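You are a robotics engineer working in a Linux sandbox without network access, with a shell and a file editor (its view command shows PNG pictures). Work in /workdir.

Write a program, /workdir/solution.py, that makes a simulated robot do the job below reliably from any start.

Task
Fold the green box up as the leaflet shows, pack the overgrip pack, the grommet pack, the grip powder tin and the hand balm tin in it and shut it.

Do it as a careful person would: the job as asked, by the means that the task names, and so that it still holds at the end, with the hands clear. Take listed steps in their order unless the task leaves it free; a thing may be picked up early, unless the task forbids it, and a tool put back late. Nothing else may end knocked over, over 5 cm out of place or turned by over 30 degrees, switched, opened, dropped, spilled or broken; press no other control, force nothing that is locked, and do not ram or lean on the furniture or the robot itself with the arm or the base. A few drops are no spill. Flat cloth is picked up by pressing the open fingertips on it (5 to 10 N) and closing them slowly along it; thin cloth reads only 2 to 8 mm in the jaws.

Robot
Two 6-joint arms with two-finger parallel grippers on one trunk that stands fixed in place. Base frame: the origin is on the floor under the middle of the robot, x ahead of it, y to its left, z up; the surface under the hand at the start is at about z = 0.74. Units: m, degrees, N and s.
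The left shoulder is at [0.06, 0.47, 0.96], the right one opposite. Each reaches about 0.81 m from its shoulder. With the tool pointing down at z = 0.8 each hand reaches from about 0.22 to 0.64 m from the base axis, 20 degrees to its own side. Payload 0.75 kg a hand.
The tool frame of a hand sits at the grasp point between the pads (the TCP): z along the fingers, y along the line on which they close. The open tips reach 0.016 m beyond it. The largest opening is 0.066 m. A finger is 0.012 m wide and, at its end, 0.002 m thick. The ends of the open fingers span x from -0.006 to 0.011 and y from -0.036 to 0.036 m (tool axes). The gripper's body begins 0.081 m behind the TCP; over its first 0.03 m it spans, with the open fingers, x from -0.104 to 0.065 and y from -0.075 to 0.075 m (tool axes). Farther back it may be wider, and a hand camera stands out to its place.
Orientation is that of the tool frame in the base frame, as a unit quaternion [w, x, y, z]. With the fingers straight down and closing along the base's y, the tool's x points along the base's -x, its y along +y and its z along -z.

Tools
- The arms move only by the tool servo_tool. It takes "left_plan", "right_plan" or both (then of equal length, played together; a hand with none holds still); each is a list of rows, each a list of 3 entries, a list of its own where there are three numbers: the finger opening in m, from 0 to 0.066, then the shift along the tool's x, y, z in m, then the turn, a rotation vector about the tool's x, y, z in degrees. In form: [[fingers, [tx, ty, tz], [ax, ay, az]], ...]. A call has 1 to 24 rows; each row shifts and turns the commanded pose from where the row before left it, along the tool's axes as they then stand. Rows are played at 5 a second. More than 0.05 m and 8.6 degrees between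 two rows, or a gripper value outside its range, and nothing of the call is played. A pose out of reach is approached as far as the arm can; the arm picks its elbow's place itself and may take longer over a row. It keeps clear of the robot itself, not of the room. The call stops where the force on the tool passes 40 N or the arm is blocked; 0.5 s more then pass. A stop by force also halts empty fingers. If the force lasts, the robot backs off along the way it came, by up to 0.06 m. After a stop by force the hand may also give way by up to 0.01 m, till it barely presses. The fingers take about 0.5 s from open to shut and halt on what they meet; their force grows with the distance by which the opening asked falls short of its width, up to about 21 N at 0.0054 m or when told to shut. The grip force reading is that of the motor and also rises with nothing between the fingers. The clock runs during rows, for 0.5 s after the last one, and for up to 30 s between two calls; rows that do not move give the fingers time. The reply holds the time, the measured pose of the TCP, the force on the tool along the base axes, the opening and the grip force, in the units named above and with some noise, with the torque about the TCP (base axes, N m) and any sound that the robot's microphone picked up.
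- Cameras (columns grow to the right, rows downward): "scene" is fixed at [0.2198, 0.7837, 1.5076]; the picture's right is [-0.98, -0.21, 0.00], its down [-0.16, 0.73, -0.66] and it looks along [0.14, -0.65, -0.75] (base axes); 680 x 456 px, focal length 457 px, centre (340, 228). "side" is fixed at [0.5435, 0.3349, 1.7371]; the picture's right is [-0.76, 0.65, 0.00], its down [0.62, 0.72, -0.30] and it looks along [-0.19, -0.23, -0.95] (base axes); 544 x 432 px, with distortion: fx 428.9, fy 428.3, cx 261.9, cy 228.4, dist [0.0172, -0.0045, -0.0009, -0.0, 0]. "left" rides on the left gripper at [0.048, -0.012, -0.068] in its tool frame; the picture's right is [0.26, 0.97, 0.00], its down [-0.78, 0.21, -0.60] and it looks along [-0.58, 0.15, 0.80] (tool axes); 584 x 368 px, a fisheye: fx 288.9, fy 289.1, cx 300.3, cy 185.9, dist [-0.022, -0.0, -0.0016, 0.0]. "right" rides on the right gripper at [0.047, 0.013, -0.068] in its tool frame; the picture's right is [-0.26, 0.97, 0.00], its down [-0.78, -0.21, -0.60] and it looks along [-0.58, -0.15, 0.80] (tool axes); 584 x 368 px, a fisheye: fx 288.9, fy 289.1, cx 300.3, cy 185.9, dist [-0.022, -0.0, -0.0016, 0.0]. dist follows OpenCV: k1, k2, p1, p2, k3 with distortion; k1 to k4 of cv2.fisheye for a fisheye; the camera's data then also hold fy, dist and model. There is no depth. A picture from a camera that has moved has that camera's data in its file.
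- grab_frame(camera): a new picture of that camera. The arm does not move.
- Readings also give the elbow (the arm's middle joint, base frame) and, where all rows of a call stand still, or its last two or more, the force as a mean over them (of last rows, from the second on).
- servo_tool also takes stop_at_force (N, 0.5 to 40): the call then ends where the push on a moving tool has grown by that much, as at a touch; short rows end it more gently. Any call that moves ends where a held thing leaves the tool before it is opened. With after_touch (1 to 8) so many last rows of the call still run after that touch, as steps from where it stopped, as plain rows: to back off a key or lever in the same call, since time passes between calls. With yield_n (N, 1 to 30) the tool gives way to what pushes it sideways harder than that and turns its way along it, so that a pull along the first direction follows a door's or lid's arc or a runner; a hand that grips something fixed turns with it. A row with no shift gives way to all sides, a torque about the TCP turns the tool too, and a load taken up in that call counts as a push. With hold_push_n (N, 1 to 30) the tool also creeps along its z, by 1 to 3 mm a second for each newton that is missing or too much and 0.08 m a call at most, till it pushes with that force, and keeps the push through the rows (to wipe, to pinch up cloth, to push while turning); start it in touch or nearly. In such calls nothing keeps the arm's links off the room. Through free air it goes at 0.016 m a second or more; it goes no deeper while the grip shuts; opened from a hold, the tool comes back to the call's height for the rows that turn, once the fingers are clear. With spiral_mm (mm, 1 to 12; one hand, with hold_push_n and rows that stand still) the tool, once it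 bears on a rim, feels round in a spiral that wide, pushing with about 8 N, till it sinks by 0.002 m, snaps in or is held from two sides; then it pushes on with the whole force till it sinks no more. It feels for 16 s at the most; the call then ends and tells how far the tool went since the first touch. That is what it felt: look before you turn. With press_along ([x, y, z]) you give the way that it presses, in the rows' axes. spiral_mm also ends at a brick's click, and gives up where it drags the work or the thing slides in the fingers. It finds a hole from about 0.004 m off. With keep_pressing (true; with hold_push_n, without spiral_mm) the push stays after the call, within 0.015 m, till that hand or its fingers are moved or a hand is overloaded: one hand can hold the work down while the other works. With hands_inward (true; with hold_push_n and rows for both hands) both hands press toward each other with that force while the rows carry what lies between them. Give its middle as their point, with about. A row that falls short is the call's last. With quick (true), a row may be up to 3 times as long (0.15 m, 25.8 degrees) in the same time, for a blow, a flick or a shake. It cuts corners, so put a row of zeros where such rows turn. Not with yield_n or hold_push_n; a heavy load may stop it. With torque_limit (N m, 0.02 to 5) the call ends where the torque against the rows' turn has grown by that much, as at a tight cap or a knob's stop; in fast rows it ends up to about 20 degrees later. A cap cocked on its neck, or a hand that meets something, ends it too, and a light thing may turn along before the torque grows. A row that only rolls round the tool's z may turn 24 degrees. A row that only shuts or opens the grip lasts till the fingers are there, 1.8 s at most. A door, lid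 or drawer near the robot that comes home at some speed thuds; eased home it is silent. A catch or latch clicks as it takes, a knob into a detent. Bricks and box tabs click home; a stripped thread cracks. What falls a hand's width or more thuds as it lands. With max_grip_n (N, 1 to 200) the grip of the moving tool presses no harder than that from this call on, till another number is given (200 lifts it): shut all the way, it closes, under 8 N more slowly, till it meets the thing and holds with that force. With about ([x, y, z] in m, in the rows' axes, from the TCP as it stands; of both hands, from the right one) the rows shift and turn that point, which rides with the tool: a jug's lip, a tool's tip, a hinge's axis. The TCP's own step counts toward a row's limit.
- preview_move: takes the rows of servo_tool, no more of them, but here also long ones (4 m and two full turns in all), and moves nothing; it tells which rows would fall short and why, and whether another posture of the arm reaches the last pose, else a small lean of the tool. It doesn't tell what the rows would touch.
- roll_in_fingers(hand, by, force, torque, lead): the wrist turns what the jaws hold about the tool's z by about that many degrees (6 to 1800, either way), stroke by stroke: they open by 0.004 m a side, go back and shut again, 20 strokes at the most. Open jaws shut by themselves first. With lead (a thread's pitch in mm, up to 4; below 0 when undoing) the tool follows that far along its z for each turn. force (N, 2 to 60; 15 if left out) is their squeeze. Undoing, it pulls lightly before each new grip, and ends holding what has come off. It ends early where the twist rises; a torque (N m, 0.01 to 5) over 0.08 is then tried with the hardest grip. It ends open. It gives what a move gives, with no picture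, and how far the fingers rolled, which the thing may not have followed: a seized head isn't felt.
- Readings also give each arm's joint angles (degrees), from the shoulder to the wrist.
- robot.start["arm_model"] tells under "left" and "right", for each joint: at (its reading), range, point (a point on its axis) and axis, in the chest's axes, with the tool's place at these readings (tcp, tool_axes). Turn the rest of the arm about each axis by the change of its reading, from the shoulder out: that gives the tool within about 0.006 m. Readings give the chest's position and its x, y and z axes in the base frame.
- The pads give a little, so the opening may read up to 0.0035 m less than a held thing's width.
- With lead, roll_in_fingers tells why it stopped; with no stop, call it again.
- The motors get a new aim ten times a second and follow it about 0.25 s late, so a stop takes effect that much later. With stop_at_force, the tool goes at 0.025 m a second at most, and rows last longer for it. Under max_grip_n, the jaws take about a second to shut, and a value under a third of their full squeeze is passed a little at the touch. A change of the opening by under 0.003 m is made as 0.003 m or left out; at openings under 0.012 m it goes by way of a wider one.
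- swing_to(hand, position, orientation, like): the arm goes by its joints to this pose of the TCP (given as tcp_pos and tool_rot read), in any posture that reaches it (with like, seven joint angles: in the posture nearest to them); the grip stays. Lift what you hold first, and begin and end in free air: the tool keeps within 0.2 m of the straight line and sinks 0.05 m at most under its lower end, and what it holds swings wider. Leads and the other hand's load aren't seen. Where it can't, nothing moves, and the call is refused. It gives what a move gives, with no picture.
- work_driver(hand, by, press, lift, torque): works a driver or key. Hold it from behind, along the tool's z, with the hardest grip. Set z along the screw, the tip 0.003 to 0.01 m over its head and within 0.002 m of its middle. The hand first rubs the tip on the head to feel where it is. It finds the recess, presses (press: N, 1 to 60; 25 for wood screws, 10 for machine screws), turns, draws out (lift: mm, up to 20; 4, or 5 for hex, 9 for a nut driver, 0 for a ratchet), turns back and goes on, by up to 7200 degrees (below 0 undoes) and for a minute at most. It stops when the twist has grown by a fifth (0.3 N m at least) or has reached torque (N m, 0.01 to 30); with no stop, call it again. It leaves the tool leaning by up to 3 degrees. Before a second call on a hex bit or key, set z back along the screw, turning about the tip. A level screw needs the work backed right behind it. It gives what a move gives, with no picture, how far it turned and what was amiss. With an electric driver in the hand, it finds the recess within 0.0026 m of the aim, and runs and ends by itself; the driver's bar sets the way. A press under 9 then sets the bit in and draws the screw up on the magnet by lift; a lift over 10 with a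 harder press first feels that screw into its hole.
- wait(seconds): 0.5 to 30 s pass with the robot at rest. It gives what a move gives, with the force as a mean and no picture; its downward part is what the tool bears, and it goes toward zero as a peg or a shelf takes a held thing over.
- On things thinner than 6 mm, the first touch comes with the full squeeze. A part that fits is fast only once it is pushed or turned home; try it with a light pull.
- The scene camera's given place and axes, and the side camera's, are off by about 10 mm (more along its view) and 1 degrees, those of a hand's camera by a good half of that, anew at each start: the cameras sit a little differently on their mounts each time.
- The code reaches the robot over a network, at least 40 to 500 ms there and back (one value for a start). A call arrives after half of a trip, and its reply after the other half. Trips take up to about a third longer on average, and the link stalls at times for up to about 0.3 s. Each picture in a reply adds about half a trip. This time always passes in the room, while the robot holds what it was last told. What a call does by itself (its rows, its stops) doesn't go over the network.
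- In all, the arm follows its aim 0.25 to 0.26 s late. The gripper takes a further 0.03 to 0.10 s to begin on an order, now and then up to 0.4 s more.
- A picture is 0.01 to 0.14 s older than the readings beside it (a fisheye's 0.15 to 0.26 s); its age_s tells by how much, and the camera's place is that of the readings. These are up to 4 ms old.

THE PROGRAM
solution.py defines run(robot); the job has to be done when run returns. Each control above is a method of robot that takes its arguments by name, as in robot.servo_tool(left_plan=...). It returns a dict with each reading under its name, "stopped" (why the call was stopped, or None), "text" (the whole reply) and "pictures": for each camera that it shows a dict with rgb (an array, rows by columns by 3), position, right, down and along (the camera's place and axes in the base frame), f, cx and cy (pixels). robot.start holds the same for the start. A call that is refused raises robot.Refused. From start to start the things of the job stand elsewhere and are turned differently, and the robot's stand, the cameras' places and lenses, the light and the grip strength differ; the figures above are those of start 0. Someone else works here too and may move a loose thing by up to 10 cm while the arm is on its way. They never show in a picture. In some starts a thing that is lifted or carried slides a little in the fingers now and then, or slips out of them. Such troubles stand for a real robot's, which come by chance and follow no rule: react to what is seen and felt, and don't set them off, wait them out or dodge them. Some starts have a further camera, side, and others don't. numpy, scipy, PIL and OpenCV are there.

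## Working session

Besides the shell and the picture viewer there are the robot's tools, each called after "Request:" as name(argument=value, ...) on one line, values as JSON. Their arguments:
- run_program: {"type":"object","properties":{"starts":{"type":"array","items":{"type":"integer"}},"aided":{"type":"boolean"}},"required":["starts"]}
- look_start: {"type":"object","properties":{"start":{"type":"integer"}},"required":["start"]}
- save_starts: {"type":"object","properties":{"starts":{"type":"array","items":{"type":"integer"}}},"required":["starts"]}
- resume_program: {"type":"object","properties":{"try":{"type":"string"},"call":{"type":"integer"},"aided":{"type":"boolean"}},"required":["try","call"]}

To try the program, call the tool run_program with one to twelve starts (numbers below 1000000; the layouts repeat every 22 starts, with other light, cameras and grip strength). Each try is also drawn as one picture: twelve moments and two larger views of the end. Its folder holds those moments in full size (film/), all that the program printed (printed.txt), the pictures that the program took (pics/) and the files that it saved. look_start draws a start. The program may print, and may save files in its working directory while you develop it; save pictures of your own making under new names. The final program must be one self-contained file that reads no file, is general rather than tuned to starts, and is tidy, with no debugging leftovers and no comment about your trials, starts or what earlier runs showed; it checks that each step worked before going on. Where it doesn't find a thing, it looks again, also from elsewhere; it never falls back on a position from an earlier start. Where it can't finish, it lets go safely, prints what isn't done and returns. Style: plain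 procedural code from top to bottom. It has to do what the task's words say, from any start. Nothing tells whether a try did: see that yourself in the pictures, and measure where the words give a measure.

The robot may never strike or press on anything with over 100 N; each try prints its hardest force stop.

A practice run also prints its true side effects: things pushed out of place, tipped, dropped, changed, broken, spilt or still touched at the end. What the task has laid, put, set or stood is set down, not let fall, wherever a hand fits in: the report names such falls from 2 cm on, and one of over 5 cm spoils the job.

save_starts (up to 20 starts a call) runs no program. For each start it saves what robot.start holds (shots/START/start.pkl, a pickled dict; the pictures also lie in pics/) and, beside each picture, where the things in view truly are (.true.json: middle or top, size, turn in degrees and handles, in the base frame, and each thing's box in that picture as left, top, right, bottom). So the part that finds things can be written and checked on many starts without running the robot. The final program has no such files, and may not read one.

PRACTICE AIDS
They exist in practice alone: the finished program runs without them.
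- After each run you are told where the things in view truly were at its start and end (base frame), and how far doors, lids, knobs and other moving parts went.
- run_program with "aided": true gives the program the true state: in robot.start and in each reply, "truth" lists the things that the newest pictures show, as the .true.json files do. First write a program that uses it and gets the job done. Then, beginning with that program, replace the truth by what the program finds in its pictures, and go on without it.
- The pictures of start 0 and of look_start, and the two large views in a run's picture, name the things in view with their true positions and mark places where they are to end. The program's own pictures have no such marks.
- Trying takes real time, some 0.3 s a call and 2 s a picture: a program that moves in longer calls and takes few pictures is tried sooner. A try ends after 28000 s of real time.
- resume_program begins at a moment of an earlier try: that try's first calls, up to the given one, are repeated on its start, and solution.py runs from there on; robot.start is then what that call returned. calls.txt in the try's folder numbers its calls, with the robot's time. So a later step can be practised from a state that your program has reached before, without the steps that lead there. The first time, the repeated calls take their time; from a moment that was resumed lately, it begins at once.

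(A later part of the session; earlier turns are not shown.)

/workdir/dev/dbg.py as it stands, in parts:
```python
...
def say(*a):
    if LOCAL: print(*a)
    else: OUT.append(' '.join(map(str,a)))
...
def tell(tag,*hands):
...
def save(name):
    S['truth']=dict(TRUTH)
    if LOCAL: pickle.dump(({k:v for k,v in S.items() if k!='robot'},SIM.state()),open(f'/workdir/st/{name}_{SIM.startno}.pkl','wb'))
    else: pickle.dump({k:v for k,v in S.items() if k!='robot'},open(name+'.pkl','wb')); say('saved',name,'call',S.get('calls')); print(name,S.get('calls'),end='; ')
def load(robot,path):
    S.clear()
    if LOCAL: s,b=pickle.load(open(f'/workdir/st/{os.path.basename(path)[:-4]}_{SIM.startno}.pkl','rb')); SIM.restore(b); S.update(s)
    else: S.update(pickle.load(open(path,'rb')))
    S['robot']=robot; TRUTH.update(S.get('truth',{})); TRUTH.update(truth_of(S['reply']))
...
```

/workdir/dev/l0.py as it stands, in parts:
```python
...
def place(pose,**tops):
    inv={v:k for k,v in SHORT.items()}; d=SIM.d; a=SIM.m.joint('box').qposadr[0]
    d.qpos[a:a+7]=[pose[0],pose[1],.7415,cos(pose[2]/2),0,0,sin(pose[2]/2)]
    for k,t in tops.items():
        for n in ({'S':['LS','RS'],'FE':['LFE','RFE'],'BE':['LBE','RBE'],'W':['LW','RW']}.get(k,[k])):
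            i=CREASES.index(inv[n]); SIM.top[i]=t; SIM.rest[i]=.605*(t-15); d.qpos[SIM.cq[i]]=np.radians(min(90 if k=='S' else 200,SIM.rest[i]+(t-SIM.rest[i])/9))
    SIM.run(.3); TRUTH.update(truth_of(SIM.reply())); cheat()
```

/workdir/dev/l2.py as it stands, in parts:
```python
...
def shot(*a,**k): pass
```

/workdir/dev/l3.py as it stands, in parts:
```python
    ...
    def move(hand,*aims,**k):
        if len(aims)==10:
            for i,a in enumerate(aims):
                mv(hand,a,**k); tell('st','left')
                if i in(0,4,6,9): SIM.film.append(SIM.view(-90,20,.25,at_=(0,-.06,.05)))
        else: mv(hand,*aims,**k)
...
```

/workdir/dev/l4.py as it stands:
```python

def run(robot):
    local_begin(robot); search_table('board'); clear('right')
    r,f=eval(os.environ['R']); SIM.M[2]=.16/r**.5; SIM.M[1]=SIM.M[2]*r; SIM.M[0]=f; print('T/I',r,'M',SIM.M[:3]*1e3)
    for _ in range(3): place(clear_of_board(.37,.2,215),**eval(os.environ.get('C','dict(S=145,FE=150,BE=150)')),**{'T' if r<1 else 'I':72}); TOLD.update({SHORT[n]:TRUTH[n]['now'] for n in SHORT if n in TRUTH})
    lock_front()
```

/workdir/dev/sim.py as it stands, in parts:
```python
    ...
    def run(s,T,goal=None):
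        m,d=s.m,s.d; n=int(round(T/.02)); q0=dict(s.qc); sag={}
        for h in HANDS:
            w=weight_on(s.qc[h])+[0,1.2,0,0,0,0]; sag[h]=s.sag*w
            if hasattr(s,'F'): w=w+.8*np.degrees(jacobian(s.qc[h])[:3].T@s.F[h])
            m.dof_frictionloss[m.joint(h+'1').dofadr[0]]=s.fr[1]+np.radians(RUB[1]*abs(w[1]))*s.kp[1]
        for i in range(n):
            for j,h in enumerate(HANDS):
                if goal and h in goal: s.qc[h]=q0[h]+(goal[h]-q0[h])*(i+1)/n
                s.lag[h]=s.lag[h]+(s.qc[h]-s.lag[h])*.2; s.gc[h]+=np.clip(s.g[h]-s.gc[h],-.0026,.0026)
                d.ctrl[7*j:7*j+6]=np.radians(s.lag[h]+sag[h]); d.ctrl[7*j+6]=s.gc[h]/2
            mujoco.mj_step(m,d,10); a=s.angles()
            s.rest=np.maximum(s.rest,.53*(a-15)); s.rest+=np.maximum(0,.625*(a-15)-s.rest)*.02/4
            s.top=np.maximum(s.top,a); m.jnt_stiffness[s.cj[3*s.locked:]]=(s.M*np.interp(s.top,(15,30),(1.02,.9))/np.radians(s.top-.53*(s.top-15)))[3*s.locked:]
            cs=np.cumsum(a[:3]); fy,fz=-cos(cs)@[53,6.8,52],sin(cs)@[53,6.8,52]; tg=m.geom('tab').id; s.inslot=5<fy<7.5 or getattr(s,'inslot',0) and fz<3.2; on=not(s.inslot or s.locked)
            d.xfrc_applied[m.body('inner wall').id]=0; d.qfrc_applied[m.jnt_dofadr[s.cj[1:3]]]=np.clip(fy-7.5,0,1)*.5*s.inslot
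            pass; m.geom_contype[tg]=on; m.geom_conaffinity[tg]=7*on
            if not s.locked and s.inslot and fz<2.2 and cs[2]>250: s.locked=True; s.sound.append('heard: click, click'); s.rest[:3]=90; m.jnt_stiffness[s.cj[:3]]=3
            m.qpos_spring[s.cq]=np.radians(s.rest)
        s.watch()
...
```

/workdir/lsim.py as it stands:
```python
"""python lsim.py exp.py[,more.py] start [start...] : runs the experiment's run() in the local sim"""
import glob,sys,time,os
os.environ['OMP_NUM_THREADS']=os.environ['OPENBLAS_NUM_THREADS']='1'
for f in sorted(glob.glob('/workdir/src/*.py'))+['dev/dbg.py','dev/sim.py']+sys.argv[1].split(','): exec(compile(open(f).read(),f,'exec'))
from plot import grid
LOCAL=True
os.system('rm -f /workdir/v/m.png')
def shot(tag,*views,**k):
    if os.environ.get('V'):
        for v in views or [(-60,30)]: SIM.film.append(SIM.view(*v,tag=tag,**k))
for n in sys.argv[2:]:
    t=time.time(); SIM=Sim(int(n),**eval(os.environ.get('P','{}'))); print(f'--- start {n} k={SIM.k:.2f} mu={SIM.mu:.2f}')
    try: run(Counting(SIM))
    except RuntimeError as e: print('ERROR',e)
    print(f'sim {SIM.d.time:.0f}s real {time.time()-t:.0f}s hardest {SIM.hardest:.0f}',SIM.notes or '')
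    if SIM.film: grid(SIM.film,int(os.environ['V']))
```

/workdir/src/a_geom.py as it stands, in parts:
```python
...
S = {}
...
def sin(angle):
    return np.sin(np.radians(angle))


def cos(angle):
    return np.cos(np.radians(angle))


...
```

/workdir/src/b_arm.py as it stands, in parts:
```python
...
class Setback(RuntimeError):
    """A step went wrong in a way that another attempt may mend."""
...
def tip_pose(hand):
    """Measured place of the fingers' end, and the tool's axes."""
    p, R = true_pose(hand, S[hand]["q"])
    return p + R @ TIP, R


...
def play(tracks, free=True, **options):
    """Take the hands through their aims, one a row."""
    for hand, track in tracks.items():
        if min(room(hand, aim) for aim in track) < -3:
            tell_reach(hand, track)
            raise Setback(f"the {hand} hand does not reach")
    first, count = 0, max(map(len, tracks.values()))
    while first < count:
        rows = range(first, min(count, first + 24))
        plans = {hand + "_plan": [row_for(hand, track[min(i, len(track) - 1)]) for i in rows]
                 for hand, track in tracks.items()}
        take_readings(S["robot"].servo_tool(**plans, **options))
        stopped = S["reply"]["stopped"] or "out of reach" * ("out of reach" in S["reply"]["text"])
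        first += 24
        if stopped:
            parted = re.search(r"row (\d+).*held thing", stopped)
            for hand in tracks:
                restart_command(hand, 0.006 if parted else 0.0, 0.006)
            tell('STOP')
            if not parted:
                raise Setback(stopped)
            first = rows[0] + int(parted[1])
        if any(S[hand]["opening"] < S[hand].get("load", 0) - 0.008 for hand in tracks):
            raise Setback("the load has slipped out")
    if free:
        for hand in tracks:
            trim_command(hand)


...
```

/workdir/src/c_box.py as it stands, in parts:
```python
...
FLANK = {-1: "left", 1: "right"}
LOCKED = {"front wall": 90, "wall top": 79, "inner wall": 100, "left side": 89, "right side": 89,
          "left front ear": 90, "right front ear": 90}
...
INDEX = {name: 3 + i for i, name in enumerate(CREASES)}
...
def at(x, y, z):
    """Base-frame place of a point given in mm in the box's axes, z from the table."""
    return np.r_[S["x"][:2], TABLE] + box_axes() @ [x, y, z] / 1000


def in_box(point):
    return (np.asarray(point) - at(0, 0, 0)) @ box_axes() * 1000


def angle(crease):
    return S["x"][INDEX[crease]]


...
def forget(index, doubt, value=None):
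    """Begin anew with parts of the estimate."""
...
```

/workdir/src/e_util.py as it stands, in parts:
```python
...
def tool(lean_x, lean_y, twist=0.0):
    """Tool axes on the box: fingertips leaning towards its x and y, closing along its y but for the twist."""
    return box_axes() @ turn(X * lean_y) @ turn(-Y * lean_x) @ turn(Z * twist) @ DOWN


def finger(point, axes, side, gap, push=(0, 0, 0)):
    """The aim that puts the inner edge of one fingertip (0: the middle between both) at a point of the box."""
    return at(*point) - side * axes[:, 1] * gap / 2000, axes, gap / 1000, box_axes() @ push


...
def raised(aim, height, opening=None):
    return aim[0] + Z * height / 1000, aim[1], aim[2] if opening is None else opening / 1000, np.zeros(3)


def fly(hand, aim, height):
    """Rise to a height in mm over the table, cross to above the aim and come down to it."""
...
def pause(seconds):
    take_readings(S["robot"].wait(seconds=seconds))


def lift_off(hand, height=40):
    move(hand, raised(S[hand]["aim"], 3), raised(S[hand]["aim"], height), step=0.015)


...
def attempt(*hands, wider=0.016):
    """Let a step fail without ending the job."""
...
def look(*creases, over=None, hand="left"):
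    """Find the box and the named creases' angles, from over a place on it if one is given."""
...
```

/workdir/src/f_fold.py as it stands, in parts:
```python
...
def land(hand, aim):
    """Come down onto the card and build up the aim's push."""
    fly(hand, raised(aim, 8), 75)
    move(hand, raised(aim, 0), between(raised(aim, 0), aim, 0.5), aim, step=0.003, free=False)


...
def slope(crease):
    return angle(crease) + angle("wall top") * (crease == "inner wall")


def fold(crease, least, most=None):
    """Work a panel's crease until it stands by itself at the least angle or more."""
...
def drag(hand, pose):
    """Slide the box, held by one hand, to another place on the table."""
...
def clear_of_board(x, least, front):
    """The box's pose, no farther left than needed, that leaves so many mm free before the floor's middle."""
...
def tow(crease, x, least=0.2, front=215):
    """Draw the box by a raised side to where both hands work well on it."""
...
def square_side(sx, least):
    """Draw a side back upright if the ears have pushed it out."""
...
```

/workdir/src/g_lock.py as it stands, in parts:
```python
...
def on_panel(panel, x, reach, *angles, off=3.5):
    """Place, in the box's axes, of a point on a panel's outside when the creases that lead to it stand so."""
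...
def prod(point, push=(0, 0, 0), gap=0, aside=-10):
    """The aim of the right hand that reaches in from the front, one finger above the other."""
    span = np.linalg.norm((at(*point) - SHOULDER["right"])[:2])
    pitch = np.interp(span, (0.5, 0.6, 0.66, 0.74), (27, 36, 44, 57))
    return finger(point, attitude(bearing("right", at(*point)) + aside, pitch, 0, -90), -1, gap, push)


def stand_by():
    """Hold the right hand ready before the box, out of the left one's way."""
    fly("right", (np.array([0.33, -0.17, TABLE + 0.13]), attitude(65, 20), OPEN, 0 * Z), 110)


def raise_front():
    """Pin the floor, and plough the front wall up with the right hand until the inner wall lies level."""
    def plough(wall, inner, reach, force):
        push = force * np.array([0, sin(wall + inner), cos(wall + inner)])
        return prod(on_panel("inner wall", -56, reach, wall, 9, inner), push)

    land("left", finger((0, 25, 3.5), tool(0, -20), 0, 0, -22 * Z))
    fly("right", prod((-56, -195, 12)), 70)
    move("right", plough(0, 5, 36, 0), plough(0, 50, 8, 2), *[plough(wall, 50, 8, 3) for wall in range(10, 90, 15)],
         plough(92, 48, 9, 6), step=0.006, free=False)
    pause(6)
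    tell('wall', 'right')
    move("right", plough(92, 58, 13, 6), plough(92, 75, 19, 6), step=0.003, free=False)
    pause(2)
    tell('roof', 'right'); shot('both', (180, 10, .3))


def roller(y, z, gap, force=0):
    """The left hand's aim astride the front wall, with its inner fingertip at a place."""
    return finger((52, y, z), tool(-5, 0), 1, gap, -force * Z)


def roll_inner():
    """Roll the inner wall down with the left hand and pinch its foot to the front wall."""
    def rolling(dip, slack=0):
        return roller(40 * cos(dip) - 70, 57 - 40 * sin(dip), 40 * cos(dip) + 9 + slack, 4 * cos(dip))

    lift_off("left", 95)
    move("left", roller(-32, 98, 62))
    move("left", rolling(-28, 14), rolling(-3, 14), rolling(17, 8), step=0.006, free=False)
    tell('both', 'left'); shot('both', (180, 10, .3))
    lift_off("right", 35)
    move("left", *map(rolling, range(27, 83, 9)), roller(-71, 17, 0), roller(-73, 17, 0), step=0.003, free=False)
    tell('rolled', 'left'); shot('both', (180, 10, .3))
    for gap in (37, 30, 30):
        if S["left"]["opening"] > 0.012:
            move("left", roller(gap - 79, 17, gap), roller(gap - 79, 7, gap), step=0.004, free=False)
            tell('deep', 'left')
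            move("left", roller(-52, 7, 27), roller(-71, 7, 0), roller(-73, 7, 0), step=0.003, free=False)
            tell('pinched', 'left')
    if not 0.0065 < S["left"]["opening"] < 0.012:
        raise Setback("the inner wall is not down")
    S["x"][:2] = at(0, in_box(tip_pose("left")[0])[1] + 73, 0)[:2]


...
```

```bash
cd /workdir && grep -E "press|regrip" v/k_1.8,.24,.6,10.txt | head -n 12 | cut -c1-200
python - <<'E'
s=open('src/g_lock.py').read()
a=s.index('    move("left", roller(-32, 98, 62))'); b=s.index("    tell('both'")
s=s[:a]+'''    move("left", roller(-45, 98, 66))
    move("left", roller(-45, 62, 66), roller(-45, 49, 62, 5), roller(-42, 43, 41, 5), step=0.004, free=False)
'''+s[b:]
s=s.replace("range(27, 83, 9)","range(36, 83, 9)").replace("def rolling(dip, slack=0)","def rolling(dip)").replace(" + 9 + slack"," + 9")
open('src/g_lock.py','w').write(s)
E
HEAD=11 ./lk 1.8,.24,.6,10 1.8,.27,.45,4 2.2,.24,.7,5 .65,.2,.5,3 1,.16,.6,7 1.3,.25,.36,1
```

```text
[28] regrip: I=136 RBE=88 y=197 |l miss 2,-3,3 g8/21 |I/L1:31 F/L-1:29 F/LFE:75 F/RFE:10 I/LFE:19 I/RFE:95  
[36] press 20: T=50 I=127 RS=91 LBE=87 RBE=87 x=359 |r miss -5,2,-1 g-3/13 |l miss -1,-5,5 g11/6 |I/L1:6 F/L-1:8 R-1/T:18 I/R-1:5 F/LFE:15 F/RFE:13 I/LFE:16 I/RFE:16  
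[39] press 26: x=355 yaw=-6 tilt=5 |r miss -7,2,-3 g-3/13 |l miss -2,-5,5 g12/6 |I/L1:5 F/L-1:8 R-1/T:10 I/R-1:12 F/LFE:18 F/RFE:2 I/LFE:21 I/RFE:11  
[42] press 31: T=55 I=125 B=-2 RS=89 tilt=9 |r miss -7,1,-6 g-3/12 |l miss -3,-7,6 g12/11 |I/L1:13 F/L-1:14 R-1/T:11 I/R-1:17 F/LFE:15 F/RFE:15 I/LFE:18 I/RFE:24  
[45] press 34: x=354 tilt=11 |r miss -7,1,-6 g-3/12 |l miss -3,-6,6 g13/8 |I/L1:12 L1/RS:7 F/L-1:12 R-1/T:9 I/R-1:18 F/LFE:12 F/RFE:3 I/LFE:16 I/RFE:18  
[48] press 36: T=57 I=123 |r miss -7,1,-6 g-3/11 |l miss -3,-6,6 g13/13 |I/L1:14 F/L-1:13 R-1/T:18 I/R-1:24 F/LFE:12 F/RFE:10 I/LFE:13 I/RFE:22  
[51] press 38: LS=91 |r miss -7,1,-7 g-3/11 |l miss -3,-6,6 g14/6 |I/L1:4 L1/RS:9 F/L-1:9 R-1/T:11 I/R-1:20 F/LFE:3 F/RFE:1 I/LFE:7 I/RFE:8  
[56] regrip: T=49 I=130 B=0 LS=89 x=360 y=199 yaw=-8 tilt=0 |l miss -0,-3,6 g8/21 |I/L1:24 F/L-1:23 F/LFE:2 F/RFE:3 I/LFE:10 I/RFE:11  
[64] press 20: T=54 I=123 |r miss -3,1,-0 g-3/13 |l miss 0,-3,7 g10/3 |I/L1:3 F/L-1:4 R-1/T:21 I/R-1:1 F/LFE:8 F/RFE:8 I/LFE:9 I/RFE:9  
[67] press 26: T=60 I=117 |r miss -3,1,-1 g-3/13 |l miss -0,-1,7 g11/0 |I/L1:1 R-1/T:29 F/LFE:3 F/RFE:3  
[70] press 31: T=64 I=116 |r miss -3,1,-1 g-3/12 |l miss 0,-2,7 g10/1 |I/L1:1 F/L-1:2 R-1/T:28 I/LFE:2 I/RFE:2  
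[73] press 34: x=359 |r miss -4,1,-1 g-3/12 |l miss 0,-3,7 g11/1 |I/L1:2 R-1/T:31 I/LFE:3 I/RFE:3  
## 1.8,.24,.6,10: wall: F=86 T=6 I=70 roof: F=90 T=8 I=80 both: F=84 I=115 g41 rolled: F=91 T=45 I=133 g9 regrip: T=48 g8 press 20: T=53 I=124 g11 press 26: T=60 I=118 g11 press 31: g10 press 34: I=116 g11 press 36: T=62 g10 press 38: g12 
## 1.8,.27,.45,4: wall: F=89 T=6 I=66 roof: F=90 T=9 I=83 both: F=80 I=115 g42 rolled: T=39 I=143 g14 deep: F=53 T=32 I=144 g38 pinched: F=80 T=27 I=153 g12 regrip: g12 press 20: g13 press 26: F=78 g14 press 31: g13 press 34: T=29 I=152 g14 
## 2.2,.24,.7,5: wall: F=80 T=6 I=80 roof: F=90 I=84 both: F=85 I=118 g41 rolled: F=91 T=40 I=135 g11 regrip: T=48 I=131 Lid=-3 g6 press 20: Lid=-1 tilt=2 g11 press 26: T=46 I=132 g14 press 31: T=44 I=134 g14 press 34: g15 press 36: g15 press 38: g16 
## .65,.2,.5,3: wall: F=80 T=70 I=5 roof: F=91 I=8 both: F=87 T=95 I=14 g41 rolled: F=89 I=68 g20 deep: T=93 I=55 g38 pinched: T=91 I=90 g9 [['heard: click, click']] regrip: g9 H 27 
## 1,.16,.6,7: wall: F=91 T=12 I=51 roof: T=15 I=70 both: F=89 T=17 I=105 g41 rolled: F=90 T=49 I=130 g8 regrip: T=52 I=128 g7 press 20: T=61 I=118 g10 press 26: T=92 I=89 g11 regrip: T=90 I=91 g9 H 32 
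## 1.3,.25,.36,1: wall: F=90 T=8 I=59 roof: T=11 I=78 both: F=83 T=9 I=115 g42 rolled: F=90 T=49 I=131 g8 regrip: T=52 I=128 g8 press 20: T=59 I=119 g10 press 26: T=62 I=115 g12 press 31: T=77 I=103 g10 press 34: T=92 I=89 g11 regrip: T=90 I=91 g9 H 32 
```

```bash
cd /workdir && for d in runs/05[036]_*; do n=$(grep -m1 -n "saved inner" $d/out.txt | cut -d: -f1); m=$(grep -m1 -n "saved fold_ears" $d/out.txt | cut -d: -f1); [ -z "$n" ] && continue; echo -n "${d#runs/}: "; sed -n "$m,${n}p" $d/out.txt | grep -E "rocked|upright|STOP" | sed -E 's/stopped in.*//; s/\|l miss ([-0-9,]+) (g[0-9/]+).*/\2/; s/ (L|R)[A-Z]+=[-0-9]+//g; s/ (x|y|yaw|B)=[-0-9]+//g; s/\[[0-9]+\] //; s/rocked/r/; s/upright/u/; s/STOP/S/' | tr '\n' ' ' | sed -E 's/ +/ /g'; echo; done
```

```text
050_start1: S: F=-1 T=2 I=3 r: g54/0 r: F=-0 T=36 I=20 g55/0 r: T=17 I=8 g50/0 r: T=60 I=21 g49/0 
050_start12: r: T=33 I=15 g56/4 r: T=49 I=13 g55/2 r: T=60 I=11 g50/0 
050_start2: S: I=11 r: g54/0 r: I=16 g53/0 r: g51/0 r: T=14 I=56 g52/0 r: T=12 I=66 g48/0 
050_start5: r: T=5 I=-1 g53/0 r: T=38 I=14 g55/5 S: T=43 I=13 r: g53/0 r: I=3 g48/0 r: T=42 I=15 g51/5 r: T=39 I=14 g51/5 r: T=60 I=14 g49/0 
053_start12: r: T=16 I=35 g56/4 r: I=19 g50/0 r: T=5 g49/0 r: T=18 I=55 g49/0 u: T=19 I=66 g18/0 
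053_start19: S: T=4 I=2 r: F=-2 g54/0 S: T=30 I=18 r: T=10 I=5 g54/0 r: T=12 g52/0 r: T=31 I=22 g54/8 r: T=32 I=25 g53/9 r: T=50 I=25 g50/0 u: T=62 I=25 g19/0 
053_start23: S: T=3 I=3 r: F=-2 g54/0 S: F=-0 T=8 I=5 r: T=7 g53/0 r: T=36 I=21 g54/0 r: T=49 I=22 g51/0 u: T=64 I=22 g19/0 
053_start3: S: I=10 r: g53/0 r: T=13 I=49 g55/0 r: T=13 I=62 g50/0 u: T=12 I=73 g18/0 
053_start5: r: T=33 I=15 g56/3 r: T=48 I=13 g54/1 r: T=62 I=12 g50/0 u: T=74 I=11 g18/0 
053_start6: S: I=9 r: g53/0 r: T=18 I=38 g55/0 r: T=20 I=52 g51/0 u: T=23 I=66 g19/0 
053_start7: r: T=33 I=14 g56/4 r: T=48 I=13 g55/4 r: I=1 g48/0 r: T=62 I=11 g48/0 u: T=74 I=11 g19/0 
053_start9: S: F=-2 T=2 I=3 r: g54/0 r: F=-0 T=8 g53/0 r: g53/0 r: T=11 I=7 g52/0 r: T=14 g50/0 r: I=8 g49/0 r: T=50 I=25 g49/0 u: T=63 I=25 g19/0 
056_start10: S: I=9 r: g54/0 r: T=1 I=12 g54/0 r: T=15 I=51 g54/0 r: T=16 I=65 g48/0 u: T=16 I=75 g18/0 
056_start11: r: T=15 I=36 g56/4 r: I=18 g52/0 r: T=3 g50/0 r: T=17 I=53 g50/0 S: T=9 I=66 u: I=64 g18/2 u: T=18 I=73 g20/2 
056_start13: S: I=9 r: g53/0 r: I=15 g53/0 r: T=16 I=50 g52/0 r: T=17 I=65 g48/0 u: T=17 I=74 g19/0 
056_start14: S: T=10 r: g54/0 r: T=43 I=17 g55/3 r: T=54 I=16 g49/0 u: T=66 I=16 g18/0 
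056_start15: r: g53/0 S: T=16 I=14 r: T=1 I=-1 g53/0 S: I=3 r: F=-3 T=2 g53/0 r: T=37 I=20 g55/0 r: T=50 I=21 g51/0 u: T=64 I=21 g18/0 
056_start16: S: I=8 r: g53/0 r: T=2 I=10 g53/0 r: T=29 I=29 g53/0 r: T=46 I=32 g50/0 u: T=57 I=33 g19/0 
056_start17: r: T=26 I=20 g53/6 S: F=-2 T=4 I=7 r: g52/0 r: F=-0 T=38 I=27 g54/0 r: T=30 I=27 g50/6 S: T=27 I=24 S: T=27 I=47 u: T=29 I=44 g20/1 
056_start24: S: T=6 I=-1 r: g53/0 r: T=9 I=1 g53/0 
056_start26: S: I=10 r: g54/0 r: g53/0 r: I=12 g52/0 r: T=14 I=50 g54/0 r: g48/0 r: T=13 I=63 g49/0 u: T=13 I=78 g19/0 
056_start3: S: F=-2 T=2 I=2 r: g54/0 r: F=-0 T=38 I=19 g56/3 r: T=50 I=19 g49/0 u: T=61 I=19 g18/0 
056_start6: S: T=2 I=4 r: g55/0 r: T=8 I=5 g53/0 r: T=30 I=27 g52/6 S: F=-2 T=3 r: g52/0 r: F=-0 T=12 I=10 g50/0 r: T=42 I=32 g50/0 u: T=55 I=33 g19/0 
056_start8: r: T=3 I=-1 g54/0 S: F=-1 I=3 r: g54/0 r: T=10 I=7 g53/0 r: F=-0 T=14 g51/0 r: g49/0 r: I=8 g49/0 r: T=49 I=25 g50/0 u: T=62 I=25 g19/0 
```

```bash
cd /workdir && python - <<'E'
s=open('src/g_lock.py').read()
a=s.index("def raise_front")
s=s[:a]+'''def raise_front():
    """Pin the floor, and plough the front wall up with the right hand until the inner wall lies level."""
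    def plough(wall, inner, reach, force):
        push = force * np.array([0, sin(wall + inner), cos(wall + inner)])
        return prod(on_panel("inner wall", -56, reach, wall, 9, inner), push)

    if angle("front wall") < 25:
        rise = [(0, 5, 36, 0), (0, 50, 8, 2), *[(wall, 50, 8, 3) for wall in range(10, 90, 15)], (92, 48, 9, 6)]
        over = [(92, 58, 13, 6), (92, 75, 19, 6)]
    else:
        rise = [(wall, 0, -14, 4) for wall in (14, 30, 46, 62, 78, 92)]
        over = [(92, 20, -2, 5), (92, 70, 7, 8), (92, max(75, slope("inner wall") + 15), 17, 7)]
    land("left", finger((0, 25, 3.5), tool(0, -20), 0, 0, -22 * Z))
    fly("right", prod((-56, -195, 12)), 70)
    for stages, step, seconds in ((rise, 0.006, 6), (over, 0.003, 2)):
        move("right", *[plough(*stage) for stage in stages], step=step, free=False)
        pause(seconds)
        tell('roof', 'right')
    lift_off("left", 95)


def roller(y, z, gap, force=0):
    """The left hand's aim astride the front wall, with its inner fingertip at a place."""
    return finger((52, y, z), tool(-5, 0), 1, gap, -force * Z)


def roll_inner():
    """Roll the inner wall down with the left hand and pinch it to the front wall, at its foot if need be."""
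    def rolling(dip):
        return roller(40 * cos(dip) - 70, 57 - 40 * sin(dip), 40 * cos(dip) + 9, 4 * cos(dip))

    move("left", roller(-45, 98, 66))
    move("left", roller(-45, 62, 66), roller(-45, 49, 62, 5), roller(-42, 43, 41, 5), step=0.004, free=False)
    tell('both', 'left'); shot('both', (180, 10, .3))
    lift_off("right", 35)
    move("left", *map(rolling, range(36, 83, 9)), roller(-71, 17, 0), roller(-73, 17, 0), step=0.003, free=False)
    tell('rolled', 'left'); shot('both', (180, 10, .3))
    for gap in (35, 30, 35):
        if S["left"]["opening"] > 0.014:
            move("left", roller(gap - 79, 17, gap), roller(gap - 79, 7, gap), step=0.004, free=False)
            move("left", roller(-52, 7, 27), roller(-71, 7, 0), roller(-73, 7, 0), step=0.003, free=False)
            tell('pinched', 'left')
    if not 0.0065 < S["left"]["opening"] < 0.014:
        raise Setback("the inner wall is not down")
    S["x"][:2] = at(0, in_box(tip_pose("left")[0])[1] + 73, 0)[:2]
    move("left", roller(-73, in_box(S["left"]["aim"][0])[2], 0), free=False)


def grip(hand, gap):
    move(hand, *[(None, None, gap / 1000)] * 3, free=False)


def tow_front(least):
    """Draw the box by its front wall towards the right hand."""
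    grip("left", 0)
    stand_by()
    drag("left", clear_of_board(0.37, least, 92))


def press_tabs():
    """Press on the wall's fold while the left hand draws the tabs over their slots and lets them sink."""
    fly("right", prod((-50, -61, 80)), 100)
    move("right", prod((-50, -61, 64)), step=0.008)
    for force, gap in ((20, 9.5), (26, 11), (31, 9.5), (34, 11), (36, 9.5), (38, 12)):
        move("right", *[prod((-50, -61, 56), (0, force / 5, -force))] * 4, step=0.002, free=False)
        grip("left", 0)
        grip("left", gap)
        tell(f'press {force}', 'right', 'left')
        if S["clicks"] >= 2:
            break
    move("right", raised(S["right"]["aim"], 6), raised(S["right"]["aim"], 24), step=0.004, free=False)
    move("right", prod((-56, -110, 105)))


def lock_front():
    S["clicks"] = 0
    for _ in range(5):
        if angle("front wall") < 20:
            fold("inner wall", 39)
        for sx in FLANK:
            square_side(sx, 82)
        tow("left side", 0.37)
        save('inner')
        with attempt("left", "right", wider=0.05):
            if angle("front wall") < 80:
                raise_front()
            roll_inner()
            for _ in range(3):
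                if S["clicks"] < 2:
                    tow_front(0.2)
                    with attempt("right"):
                        press_tabs()
            tow_front(0.11)
            move("left", roller(-45, 14, 56), roller(-45, 14, 56), roller(-45, 75, 56), step=0.015)
        stand_by()
        if S["clicks"] >= 2:
            for crease, value in LOCKED.items():
                forget(INDEX[crease], 0.3, value)
            look(over=(0, 0))
            return
        look("front wall", "inner wall", "left side", "right side", over=(0, -60))
    raise RuntimeError("the front wall does not lock")


'''
open('src/g_lock.py','w').write(s)
E
HEAD=11 ./lk 1.8,.22,.6,10 1.5,.2,.45,4 1.5,.2,.75,5 .7,.2,.7,3 .7,.2,.4,8 1.4,.2,.36,1
sed -i "s/\*\*{'T' if r<1 else 'I':72}/**eval(os.environ.get('D','{\"T\" if r<1 else \"I\":72}'))/" dev/l4.py
echo retry; D="dict(F=91,T=25,I=135)" HEAD=9 ./lk 1.8,.15,.6,10 1.8,.15,.4,4;  D="dict(F=91,T=97,I=108)" HEAD=9 ./lk 1,.15,.6,10 1,.15,.4,4; D="dict(F=80,T=70)" HEAD=9 ./lk .7,.15,.6,10 .7,.15,.4,4
```

```text
## 1.8,.22,.6,10: roof: F=89 T=5 I=65 roof: F=90 T=8 I=80 both: F=84 I=116 g41 rolled: F=91 T=44 I=134 g9 press 20: T=50 I=128 tilt=4 g11 press 26: tilt=8 g13 press 31: T=55 I=124 g12 press 34: T=60 I=120 g12 press 36: g12 press 38: T=65 I=115 g13 press 20: T=53 I=125 tilt=0 g10 
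## 1.5,.2,.45,4: roof: F=90 T=8 I=60 roof: T=10 I=80 both: F=84 T=9 I=113 g41 rolled: F=90 T=43 I=137 g7 press 20: T=57 I=121 g10 press 26: I=119 g11 press 31: T=67 I=113 g10 press 34: T=93 I=88 g11 [['heard: click, click']] H 39 
## 1.5,.2,.75,5: roof: F=90 T=7 I=60 roof: T=10 I=79 both: F=86 I=115 g41 rolled: F=90 T=21 I=136 g23 pinched: T=42 tilt=5 g10 press 20: T=49 I=131 tilt=1 g12 press 26: T=45 I=132 tilt=3 g14 press 31: T=44 I=134 Lid=-1 g14 press 34: g15 press 36: g15 press 38: g16 
## .7,.2,.7,3: roof: F=81 T=68 I=5 roof: F=91 I=11 both: T=89 I=24 g41 rolled: F=89 T=94 I=68 g20 pinched: T=74 I=106 g9 press 20: T=91 I=89 g10 H 27 
## .7,.2,.4,8: roof: F=80 T=68 I=4 roof: F=91 T=69 I=7 both: F=86 T=94 I=15 g41 rolled: F=89 I=69 g20 pinched: F=90 T=91 I=90 g9 [['heard: click, click']] H 22 
## 1.4,.2,.36,1: roof: F=90 T=8 I=60 roof: T=10 I=79 both: F=85 T=9 I=114 g41 rolled: F=90 T=50 I=130 g8 press 20: T=57 I=121 g10 press 26: T=60 I=116 g11 press 31: T=67 I=112 g10 press 34: T=93 I=88 g11 [['heard: click, click']] H 34 
retry
## 1.8,.15,.6,10: roof: F=91 roof: F=111 T=2 I=60 both: F=56 T=9 I=92 g41 SETBACK force: force roof: F=91 roof: F=111 T=2 I=59 both: F=67 T=8 I=87 g41 SETBACK force: force roof: F=91 
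## 1.8,.15,.4,4: roof: F=92 roof: F=112 T=2 I=57 both: F=62 T=11 I=109 g41 SETBACK force: force roof: F=91 roof: F=110 T=2 I=59 both: F=62 T=11 I=108 g41 SETBACK force: force roof: F=91 
## 1,.15,.6,10: roof: F=91 T=50 I=59 SETBACK force: force roof: F=91 SETBACK force: force roof: F=91 roof: F=107 T=26 I=41 both: F=61 T=45 I=55 g41 SETBACK force: force roof: F=91 
## 1,.15,.4,4: roof: F=91 T=51 I=59 roof: F=63 T=55 I=63 both: F=64 T=44 I=76 g42 SETBACK force: force roof: F=91 roof: T=69 both: g41 rolled: I=110 g9 press 20: T=92 I=89 g10 
## .7,.15,.6,10: roof: F=91 roof: F=106 T=33 both: F=51 T=29 g41 rolled: F=48 T=42 I=1 g20 pinched: F=38 T=45 g28 pinched: g28 SETBACK the inner wall is not down: roof: F=91 roof: F=108 T=30 
## .7,.15,.4,4: roof: F=92 roof: T=72 I=5 both: F=88 T=93 I=13 g41 rolled: F=89 I=69 g20 pinched: T=91 I=90 g9 [['heard: click, click']] H 33 
```

```bash
cd /workdir && grep -E "rolled|pinched|press" v/k_1.5,.2,.75,5.txt | head -n 7 | cut -c1-220;  grep -E "press" v/k_1.8,.22,.6,10.txt | head -n 5 | cut -c1-220; grep -E "press" v/k_1.5,.2,.45,4.txt | head -n 5 | cut -c1-220; sed -i "s/        tell(f'press {force}', 'right', 'left')/        tell(f'press {force}', 'right', 'left'); shot('p', (172, 3, .12), c=at(-50, -70, 45))/" src/g_lock.py; grep -n "def view" -A2 dev/sim.py | cut -c1-200
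```

```text
[25] rolled: F=90 T=21 I=136 LS=87 |l miss 1,4,4 g23/21 |I/L1:25 F/L-1:22 F/LFE:26 F/RFE:32 LFE/T:17 RFE/T:26 I/LFE:82 I/RFE:108  
[27] pinched: T=42 LS=89 RS=89 LBE=81 RBE=85 RW=1 x=364 tilt=5 |l miss 0,-4,-1 g10/21 |floor/L1:4 I/L1:2 L1/tab:21 F/L-1:24 F/LFE:72 F/RFE:55 LFE/T:15 RFE/T:10 I/LFE:114 I/RFE:60  
[37] press 20: T=49 I=131 RBE=83 x=341 y=177 yaw=8 tilt=1 |r miss -3,-3,-15 g-2/14 |l miss -7,-12,-1 g12/9 |I/L1:39 L1/RS:44 F/L-1:18 R-1/T:7 I/R-1:4 F/LFE:4 F/RFE:27 RFE/T:20 I/LFE:28 I/RFE:62  
[40] press 26: T=45 I=132 LS=90 x=335 y=170 yaw=14 tilt=3 |r miss -4,-4,-20 g-3/13 |l miss -10,-13,-0 g14/11 |I/L1:50 L1/RS:57 F/L-1:22 R-1/T:3 I/R-1:15 F/LFE:20 F/RFE:36 RFE/T:26 I/LFE:41 I/RFE:88  
[43] press 31: T=44 I=134 B=-2 Lid=-1 x=331 y=167 yaw=16 |r miss -5,-6,-23 g-3/12 |l miss -11,-14,-0 g14/18 |L1/T:6 I/L1:80 L1/RS:87 F/L-1:30 I/R-1:25 F/LFE:5 F/RFE:51 RFE/T:33 I/LFE:56 I/RFE:114 !!{'left lid wing/platfo
[46] press 34: x=328 y=165 |r miss -7,-6,-24 g-3/12 |l miss -14,-15,0 g15/17 |I/L1:57 L1/RS:61 F/L-1:26 I/R-1:21 LS/R-1:17 F/LFE:5 F/RFE:45 RFE/T:33 I/LFE:48 I/RFE:109 !!{'left lid wing/platform': (0.3)}  
[49] press 36: LS=91 |r miss -8,-5,-24 g-3/11 |l miss -15,-16,0 g15/21 |I/L1:69 L1/RS:50 F/L-1:29 I/R-1:22 LS/R-1:20 F/LFE:4 F/RFE:49 RFE/T:35 I/LFE:50 I/RFE:114 !!{'left lid wing/platform': (0.3)}  
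[35] press 20: T=50 I=128 B=-1 RS=90 LBE=87 RBE=86 x=364 y=197 yaw=-7 tilt=4 |r miss -4,1,-2 g-3/13 |l miss -2,-5,-1 g11/7 |I/L1:6 F/L-1:8 R-1/T:10 I/R-1:8 F/LFE:20 F/RFE:12 LFE/T:1 I/LFE:24 I/RFE:14  
[38] press 26: x=359 yaw=-5 tilt=8 |r miss -6,1,-5 g-3/13 |l miss -3,-5,-1 g13/6 |I/L1:6 F/L-1:8 R-1/T:6 I/R-1:15 F/LFE:11 F/RFE:12 LFE/T:8 I/LFE:23 I/RFE:14  
[41] press 31: T=55 I=124 |r miss -6,0,-5 g-3/12 |l miss -3,-6,-1 g12/11 |I/L1:13 F/L-1:12 R-1/T:12 I/R-1:16 F/LFE:14 F/RFE:13 I/LFE:16 I/RFE:23  
[44] press 34: T=60 I=120 |r miss -6,1,-5 g-3/12 |l miss -2,-4,-2 g12/6 |I/L1:8 F/L-1:7 R-1/T:19 I/R-1:10 F/LFE:1 F/RFE:1 I/LFE:6 I/RFE:6  
[47] press 36:  |r miss -6,1,-6 g-3/11 |l miss -2,-4,-2 g12/11 |I/L1:10 F/L-1:13 R-1/T:22 I/R-1:14 F/LFE:7 F/RFE:6 I/LFE:8 I/RFE:13  
[35] press 20: T=57 I=121 LBE=86 RBE=86 x=366 y=199 |r miss -2,3,-2 g-3/12 |l miss -0,-1,-2 g10/3 |I/L1:3 F/L-1:4 R-1/T:23 F/LFE:2 F/RFE:3 I/LFE:3 I/RFE:6  
[38] press 26: I=119 LS=90 |r miss -3,4,-2 g-3/12 |l miss 0,-1,-2 g11/1 |I/L1:2 R-1/T:26 I/LFE:2 I/RFE:2  
[41] press 31: T=67 I=113 x=365 |r miss -3,3,-3 g-3/12 |l miss -1,-2,-2 g10/2 |I/L1:2 F/L-1:3 R-1/T:32 I/LFE:3 I/RFE:3  
[44] press 34: T=93 I=88 RS=90 |r miss -5,3,-6 g-3/11 |l miss -1,-2,-2 g11/0 |R-1/T:37 RFE/T:1 I/LFE:1 I/RFE:1  [['heard: click, click']]
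143:    def view(s,az,el,span=.36,at_=(0,0,.05),W=320,H=240,tag=''):
144-        b=s.d.body('floor'); R=b.xmat.reshape(3,3); R=turn(Z*atan(R[1,0],R[0,0])); c=b.xpos+R@at_
145-        f=-R@[cos(az)*cos(el),sin(az)*cos(el),sin(el)]; r=R@[-sin(az),cos(az),0]; dn=np.cross(f,r); D=.9
```

```bash
cd /workdir && sed -i "s/; shot('p', (172, 3, .12), c=at(-50, -70, 45))//" src/g_lock.py && python - <<'E'
s=open('src/g_lock.py').read()
a=s.index('    if angle("front wall") < 25:'); b=s.index('        move("right", *[plough(*stage) for stage in stages], step=step')
s=s[:a]+'''    rest, inner = angle("front wall"), 50
    start = [(0, -9, 58, 0), (0, 5, 36, 0), (0, 50, 8, 2)]
    if rest > 25:
        inner = max(50, slope("inner wall"))
        start = [(rest, inner, 13, 0), (rest, inner, 13, 5)]
    reach, force = start[-1][2:]
    rise = [(wall, inner, reach, force + 1) for wall in np.linspace(rest + 10, 85, 6)] + [(92, inner, reach + 1, 6)]
    over = [(92, inner + 8, 14, 6), (92, max(75, inner + 12), 19, 6)]
    land("left", finger((0, 25, 3.5), tool(0, -20), 0, 0, -22 * Z))
    fly("right", prod(on_panel("inner wall", -56, 13, rest, 9, inner, off=25) if rest > 25 else (-56, -195, 12)), 70)
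    for stages, step, seconds in ((start + rise, 0.006, 6), (over, 0.003, 2)):
'''.replace("(0, -9, 58, 0), ","")+s[b:]
open('src/g_lock.py','w').write(s)
E
echo retry; D="dict(F=91,T=25,I=135)" HEAD=7 ./lk 1.8,.15,.6,10 1.8,.15,.4,4;  D="dict(F=91,T=97,I=108)" HEAD=7 ./lk 1,.15,.6,10 1,.15,.4,4; D="dict(F=80,T=70)" HEAD=7 ./lk .7,.15,.6,10 .7,.15,.4,4;  D="dict(F=80,I=90)" HEAD=7 ./lk 1.7,.17,.6,10 1.7,.17,.4,4
```

```text
retry
## 1.8,.15,.6,10: roof: F=90 T=11 I=97 roof: I=100 both: F=85 I=112 g41 rolled: F=91 T=46 I=133 g9 press 20: T=50 I=127 tilt=3 g12 press 26: T=51 I=129 tilt=15 g15 press 31: tilt=12 g14 
## 1.8,.15,.4,4: roof: F=70 T=11 I=104 roof: F=72 I=108 both: I=109 g43 rolled: F=91 T=48 I=132 g8 press 20: F=78 T=46 I=137 g15 press 26: g15 press 31: g15 
## 1,.15,.6,10: roof: F=71 T=57 I=58 roof: both: I=59 g42 SETBACK force: force roof: F=72 T=57 I=58 roof: both: I=60 g42 
## 1,.15,.4,4: roof: F=66 T=57 roof: both: g42 SETBACK force: force roof: F=65 roof: both: F=67 T=40 I=80 g43 
## .7,.15,.6,10: roof: F=90 T=48 I=2 roof: T=65 I=9 both: F=88 T=94 I=15 g41 rolled: I=68 g20 pinched: T=89 I=75 g23 pinched: F=90 T=75 I=106 g9 press 20: T=91 I=90 g10 
## .7,.15,.4,4: roof: F=90 T=49 I=2 roof: T=69 I=8 both: F=88 T=96 I=16 g41 rolled: T=94 I=68 g21 pinched: F=90 T=91 I=90 g9 [['heard: click, click']] H 32 
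## 1.7,.17,.6,10: roof: F=90 T=4 I=62 roof: T=8 I=83 both: F=85 I=116 g41 rolled: F=91 T=43 I=133 g10 press 20: T=52 I=125 tilt=2 g11 press 26: I=124 g12 press 31: T=55 tilt=8 g12 
## 1.7,.17,.4,4: roof: F=90 T=4 I=65 roof: T=7 I=84 both: F=84 I=115 g41 rolled: F=91 T=46 I=133 g8 press 20: T=55 I=123 g10 press 26: T=56 I=120 g11 press 31: T=59 g10 
```

```bash
cd /workdir && python - <<'E'
s=open('dev/sim.py').read()
s=s.replace("            s.top=np.maximum(s.top,a);","            if hasattr(s,'MT'): s.M[1]=s.MT*np.interp(s.top[1],(25,60),(1,.75))\n            s.top=np.maximum(s.top,a);")
open('dev/sim.py','w').write(s)
s=open('dev/l4.py').read()
s=s.replace("    for _ in range(3)","    if r>1.2: SIM.MT=SIM.M[1]\n    for _ in range(3)")
open('dev/l4.py','w').write(s)
E
HEAD=12 ./lk 1.8,.22,.6,10 1.8,.22,.45,2 1.5,.2,.45,4 1.5,.2,.65,5 1.5,.2,.55,6 1.6,.2,.6,7 | sed -E 's/roof.*both/both/'
```

```text
## 1.8,.22,.6,10: both: F=84 I=116 g41 rolled: F=90 T=50 I=129 g8 press 20: T=55 I=122 g11 press 26: T=56 I=120 g12 press 31: T=61 I=119 tilt=2 g10 press 34: T=68 I=111 tilt=4 g11 press 36: T=75 I=106 tilt=6 g12 press 38: T=93 I=88 tilt=9 g13 [['heard: click, click']] H 37 
## 1.8,.22,.45,2: both: F=81 I=116 g42 rolled: F=91 T=48 I=131 g8 press 20: T=54 I=123 tilt=2 g11 press 26: I=121 g12 press 31: T=57 g10 press 34: T=63 I=116 g12 press 36: F=89 T=79 I=102 tilt=5 g11 press 38: T=93 I=88 tilt=3 g12 H 36 
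## 1.5,.2,.45,4: both: F=84 T=9 I=113 g41 rolled: F=78 T=49 I=134 g15 pinched: T=36 I=146 g12 press 20: T=31 I=150 g13 press 26: g13 press 31: F=77 T=32 I=149 g13 press 34: g14 SETBACK force: force press 20: F=78 T=30 I=151 g13 press 26: g14 
## 1.5,.2,.65,5: both: F=86 I=115 g41 rolled: F=90 T=44 I=136 g7 press 20: T=53 I=126 tilt=6 g11 press 26: T=60 I=119 tilt=11 g13 press 31: T=63 I=117 g13 press 34: T=65 I=115 g13 press 36: tilt=13 g14 press 38: T=67 I=113 g14 press 20: T=61 I=118 tilt=1 g10 press 26: T=92 I=89 tilt=3 g11 [['heard: click, click']] 
## 1.5,.2,.55,6: both: F=84 I=113 g41 rolled: F=91 T=49 I=130 g8 press 20: F=79 T=47 I=135 g14 press 26: g14 press 31: g14 press 34: g14 press 36: g14 press 38: F=77 g15 press 20: g14 press 26: g15 
## 1.6,.2,.6,7: both: F=76 T=15 I=100 g45 
```

```bash
cd /workdir && grep -E "both|rolled|pinched|press 20" v/k_1.5,.2,.45,4.txt | head -n 4 | cut -c1-220;  grep -E "rolled|press 20" v/k_1.5,.2,.55,6.txt | head -n 2 | cut -c1-220; tail -n 22 v/k_1.6,.2,.6,7.txt | grep -v "^ " | cut -c1-200
```

```text
[23] both: F=84 T=9 I=113 y=264 |l miss -1,-2,1 g41/2 |I/L1:4 F/L-1:2 L-1/T:2 I/R-1:3 I/LFE:3 I/RFE:3  
[25] rolled: F=78 T=49 I=134 RS=88 LFE=99 RFE=92 y=269 |l miss -0,-0,0 g15/24 |L1/RFE:25 F/L-1:24 F/I:35 F/tab:96 I/LFE:3 I/RFE:122 RFE/tab:11  
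[27] pinched: T=36 I=146 LS=82 RS=80 LFE=97 y=270 |l miss 0,1,0 g12/24 |L1/RFE:25 F/L-1:24 F/I:37 F/tab:83 I/LFE:3 I/RFE:114 RFE/tab:8  
[37] press 20: T=31 I=150 LS=87 x=369 y=203 |r miss 1,-1,-2 g-3/13 |l miss -1,-1,-3 g13/13 |L1/RFE:12 F/L-1:14 I/R-1:16 LFE/R-1:9 F/I:21 F/tab:43 I/LFE:2 I/RFE:63 RFE/tab:2  
[25] rolled: F=91 T=49 I=130 x=368 |l miss -1,-2,-0 g8/19 |I/L1:9 F/L-1:17 F/LFE:23 F/RFE:23 LFE/T:3 RFE/T:5 I/LFE:27 I/RFE:27  
[35] press 20: F=79 T=47 I=135 LFE=101 LBE=85 RFE=93 RBE=85 x=365 y=203 |r miss -0,-2,-2 g-2/14 |l miss -2,-2,-3 g14/17 |L1/RFE:18 F/L-1:19 I/R-1:8 LFE/R-1:8 F/I:28 F/tab:71 I/RFE:100 RFE/tab:3  
[61] pinched: LS=90 x=367 |l miss -0,1,-1 g3/22 |L1/LS:23 L-1/LS:22  
[64] look: LS=87 y=225  
[70] roof: F=73 T=28 I=88 LS=91 RS=91 LFE=113 RFE=114 |r miss 2,-1,-2 g-2/15 |floor/L1:22 floor/L-1:4 I/R-1:7 I/LFE:2 I/RFE:3  
[72] roof: F=75 LFE=114 RFE=116 |r miss 2,2,3 g-2/15 |floor/L1:22 floor/L-1:4 I/R-1:10 floor/RBE:2 I/LFE:1 I/RFE:7 B/RBE:1  
[75] both: F=76 T=15 I=100 |l miss -1,-7,10 g45/16 |I/L1:27 L-1/T:19 I/R-1:8 floor/LBE:9 floor/RBE:4 I/LFE:11 I/RFE:29 B/RBE:2  
[77] STOP:  force 
[77] SETBACK force:  force 
[87] look: F=53 T=23 I=79 LS=87 RS=87 LFE=90 RFE=90 x=369 y=231  
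[93] roof: F=72 T=28 I=88 LS=91 RS=91 LFE=113 RFE=113 |r miss 2,-1,-2 g-2/15 |floor/L1:22 floor/L-1:4 I/R-1:7 I/LFE:2 I/RFE:3  
[95] roof: LFE=115 RFE=115 |r miss 3,1,3 g-2/15 |floor/L1:23 floor/L-1:4 I/R-1:9 floor/LBE:2 I/LFE:4 I/RFE:3  
[98] both: F=74 T=16 I=100 |l miss -1,-7,10 g45/17 |I/L1:28 L-1/T:22 I/R-1:8 floor/LFE:2 floor/LBE:18 floor/RBE:4 I/LFE:22 I/RFE:19 B/RBE:2  
[100] STOP:  force 
[100] SETBACK force:  force 
[110] look: F=53 T=23 I=79 LS=87 RS=87 LFE=90 RFE=90 y=234  
[116] roof: F=73 T=28 I=88 LS=91 RS=91 LFE=113 RFE=113 |r miss 2,-1,-2 g-2/15 |floor/L1:22 floor/L-1:4 I/R-1:7 I/LFE:2 I/RFE:3  
[118] roof: LFE=115 RFE=114 |r miss 3,1,3 g-2/15 |floor/L1:22 floor/L-1:4 I/R-1:9 floor/LBE:2 I/LFE:4 I/RFE:3  
[121] both: F=75 T=17 I=99 |l miss -1,-7,10 g45/14 |I/L1:27 L-1/T:18 I/R-1:8 floor/LFE:1 floor/LBE:14 floor/RBE:2 I/LFE:21 I/RFE:17 B/RBE:1  
[123] STOP:  force 
[123] SETBACK force:  force 
[133] look: F=53 T=23 I=79 LS=87 RS=87 LFE=90 RFE=90 x=370 y=238  
ERROR the front wall does not lock
sim 339s real 29s hardest 41 
```

```bash
cd /workdir && python - <<'E'
def sub(f,a,b):
    s=open(f).read(); assert s.count(a)==1,(f,a,s.count(a)); open(f,'w').write(s.replace(a,b))
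sub('src/g_lock.py','''    for force, gap in ((20, 9.5), (26, 11), (31, 9.5), (34, 11), (36, 9.5), (38, 12)):
        move("right", *[prod((-50, -61, 56), (0, force / 5, -force))] * 4, step=0.002, free=False)
        grip("left", 0)
        grip("left", gap)
        tell(f'press {force}', 'right', 'left')
''','''    grip("left", 9.5)
    for force, gap in ((19, 0), (25, 0), (30, 9.5), (33, 11), (36, 9.5), (38, 12)):
        move("right", *[prod((-50, -61, 56), (0, force / 5, -force))] * 4, step=0.002, free=False)
        if gap and S["clicks"] < 2:
            grip("left", 0)
            grip("left", gap)
        tell(f'press {force}', 'right', 'left')
''')
sub('src/b_arm.py','''        stopped = S["reply"]["stopped"] or "out of reach" * ("out of reach" in S["reply"]["text"])
        first += 24
        if stopped:
''','''        short = max(map(float, re.findall(r"short by ([\\d.]+) m", S["reply"]["text"])), default=0)
        stopped = S["reply"]["stopped"] or "a pose is out of reach" * (short > 0.012)
        first += 24
        if "out of reach" in S["reply"]["text"]: say('REACH', re.findall("out of reach.*", S["reply"]["text"]))
        if stopped:
''')
E
grep -rhoE "out of reach.*" runs/05*/calls.txt runs/04*/calls.txt 2>/dev/null | head; python - <<'E'
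import pickle,glob,re
for f in sorted(glob.glob('/workdir/runs/0[45]*/log.pkl')):
    try: L=pickle.load(open(f,'rb'))
    except Exception: continue
    for r in L:
        if 'out of reach' in r.get('text',''): print(f[14:26],r.get('call'),re.findall('.*out of reach.*',r['text'])[0][:260])
E
cat runs/05[36]_*/out.txt | grep -oE "look [0-9.]+( [0-9]\.[0-9]+)*" | awk '{m=$2; for(i=3;i<=NF;i++) if($i>m) m=$i; if (m<=1) h[int(m*25)/25]++} END{for(k in h) print k,h[k]}' | sort -n | tr '\n' ';'
```

```text
053_start12/ 698 left hand out of reach, approached as far as the arm can: row 9 (row 9: the arm would meet the other arm; short by 0.017 m and 0.0 degrees)
053_start19/ 726 left hand out of reach, approached as far as the arm can: row 9 (row 9: the arm would meet the other arm; short by 0.018 m and 0.0 degrees)
053_start23/ 737 left hand out of reach, approached as far as the arm can: row 9 (row 9: the arm would meet the other arm; short by 0.02 m and 0.0 degrees)
053_start5/l 731 left hand out of reach, approached as far as the arm can: row 9 (row 9: the arm would meet the other arm; short by 0.01 m and 0.0 degrees)
053_start7/l 729 left hand out of reach, approached as far as the arm can: row 8 (row 8: the arm would meet the other arm; short by 0.018 m and 0.0 degrees)
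054_start23/ 796 left hand out of reach, approached as far as the arm can: row 17 (row 17: the arm would meet the other arm; short by 0.006 m and 5.0 degrees)
056_start8/l 877 right hand out of reach, approached as far as the arm can: row 3 (row 3: the arm would meet the robot's body; short by 0.007 m and 0.0 degrees)
0.52 2;0.56 2;0.6 4;0.64 10;0.68 6;0.72 7;0.76 16;0.8 48;0.84 151;0.88 291;0.92 314;0.96 92;
```

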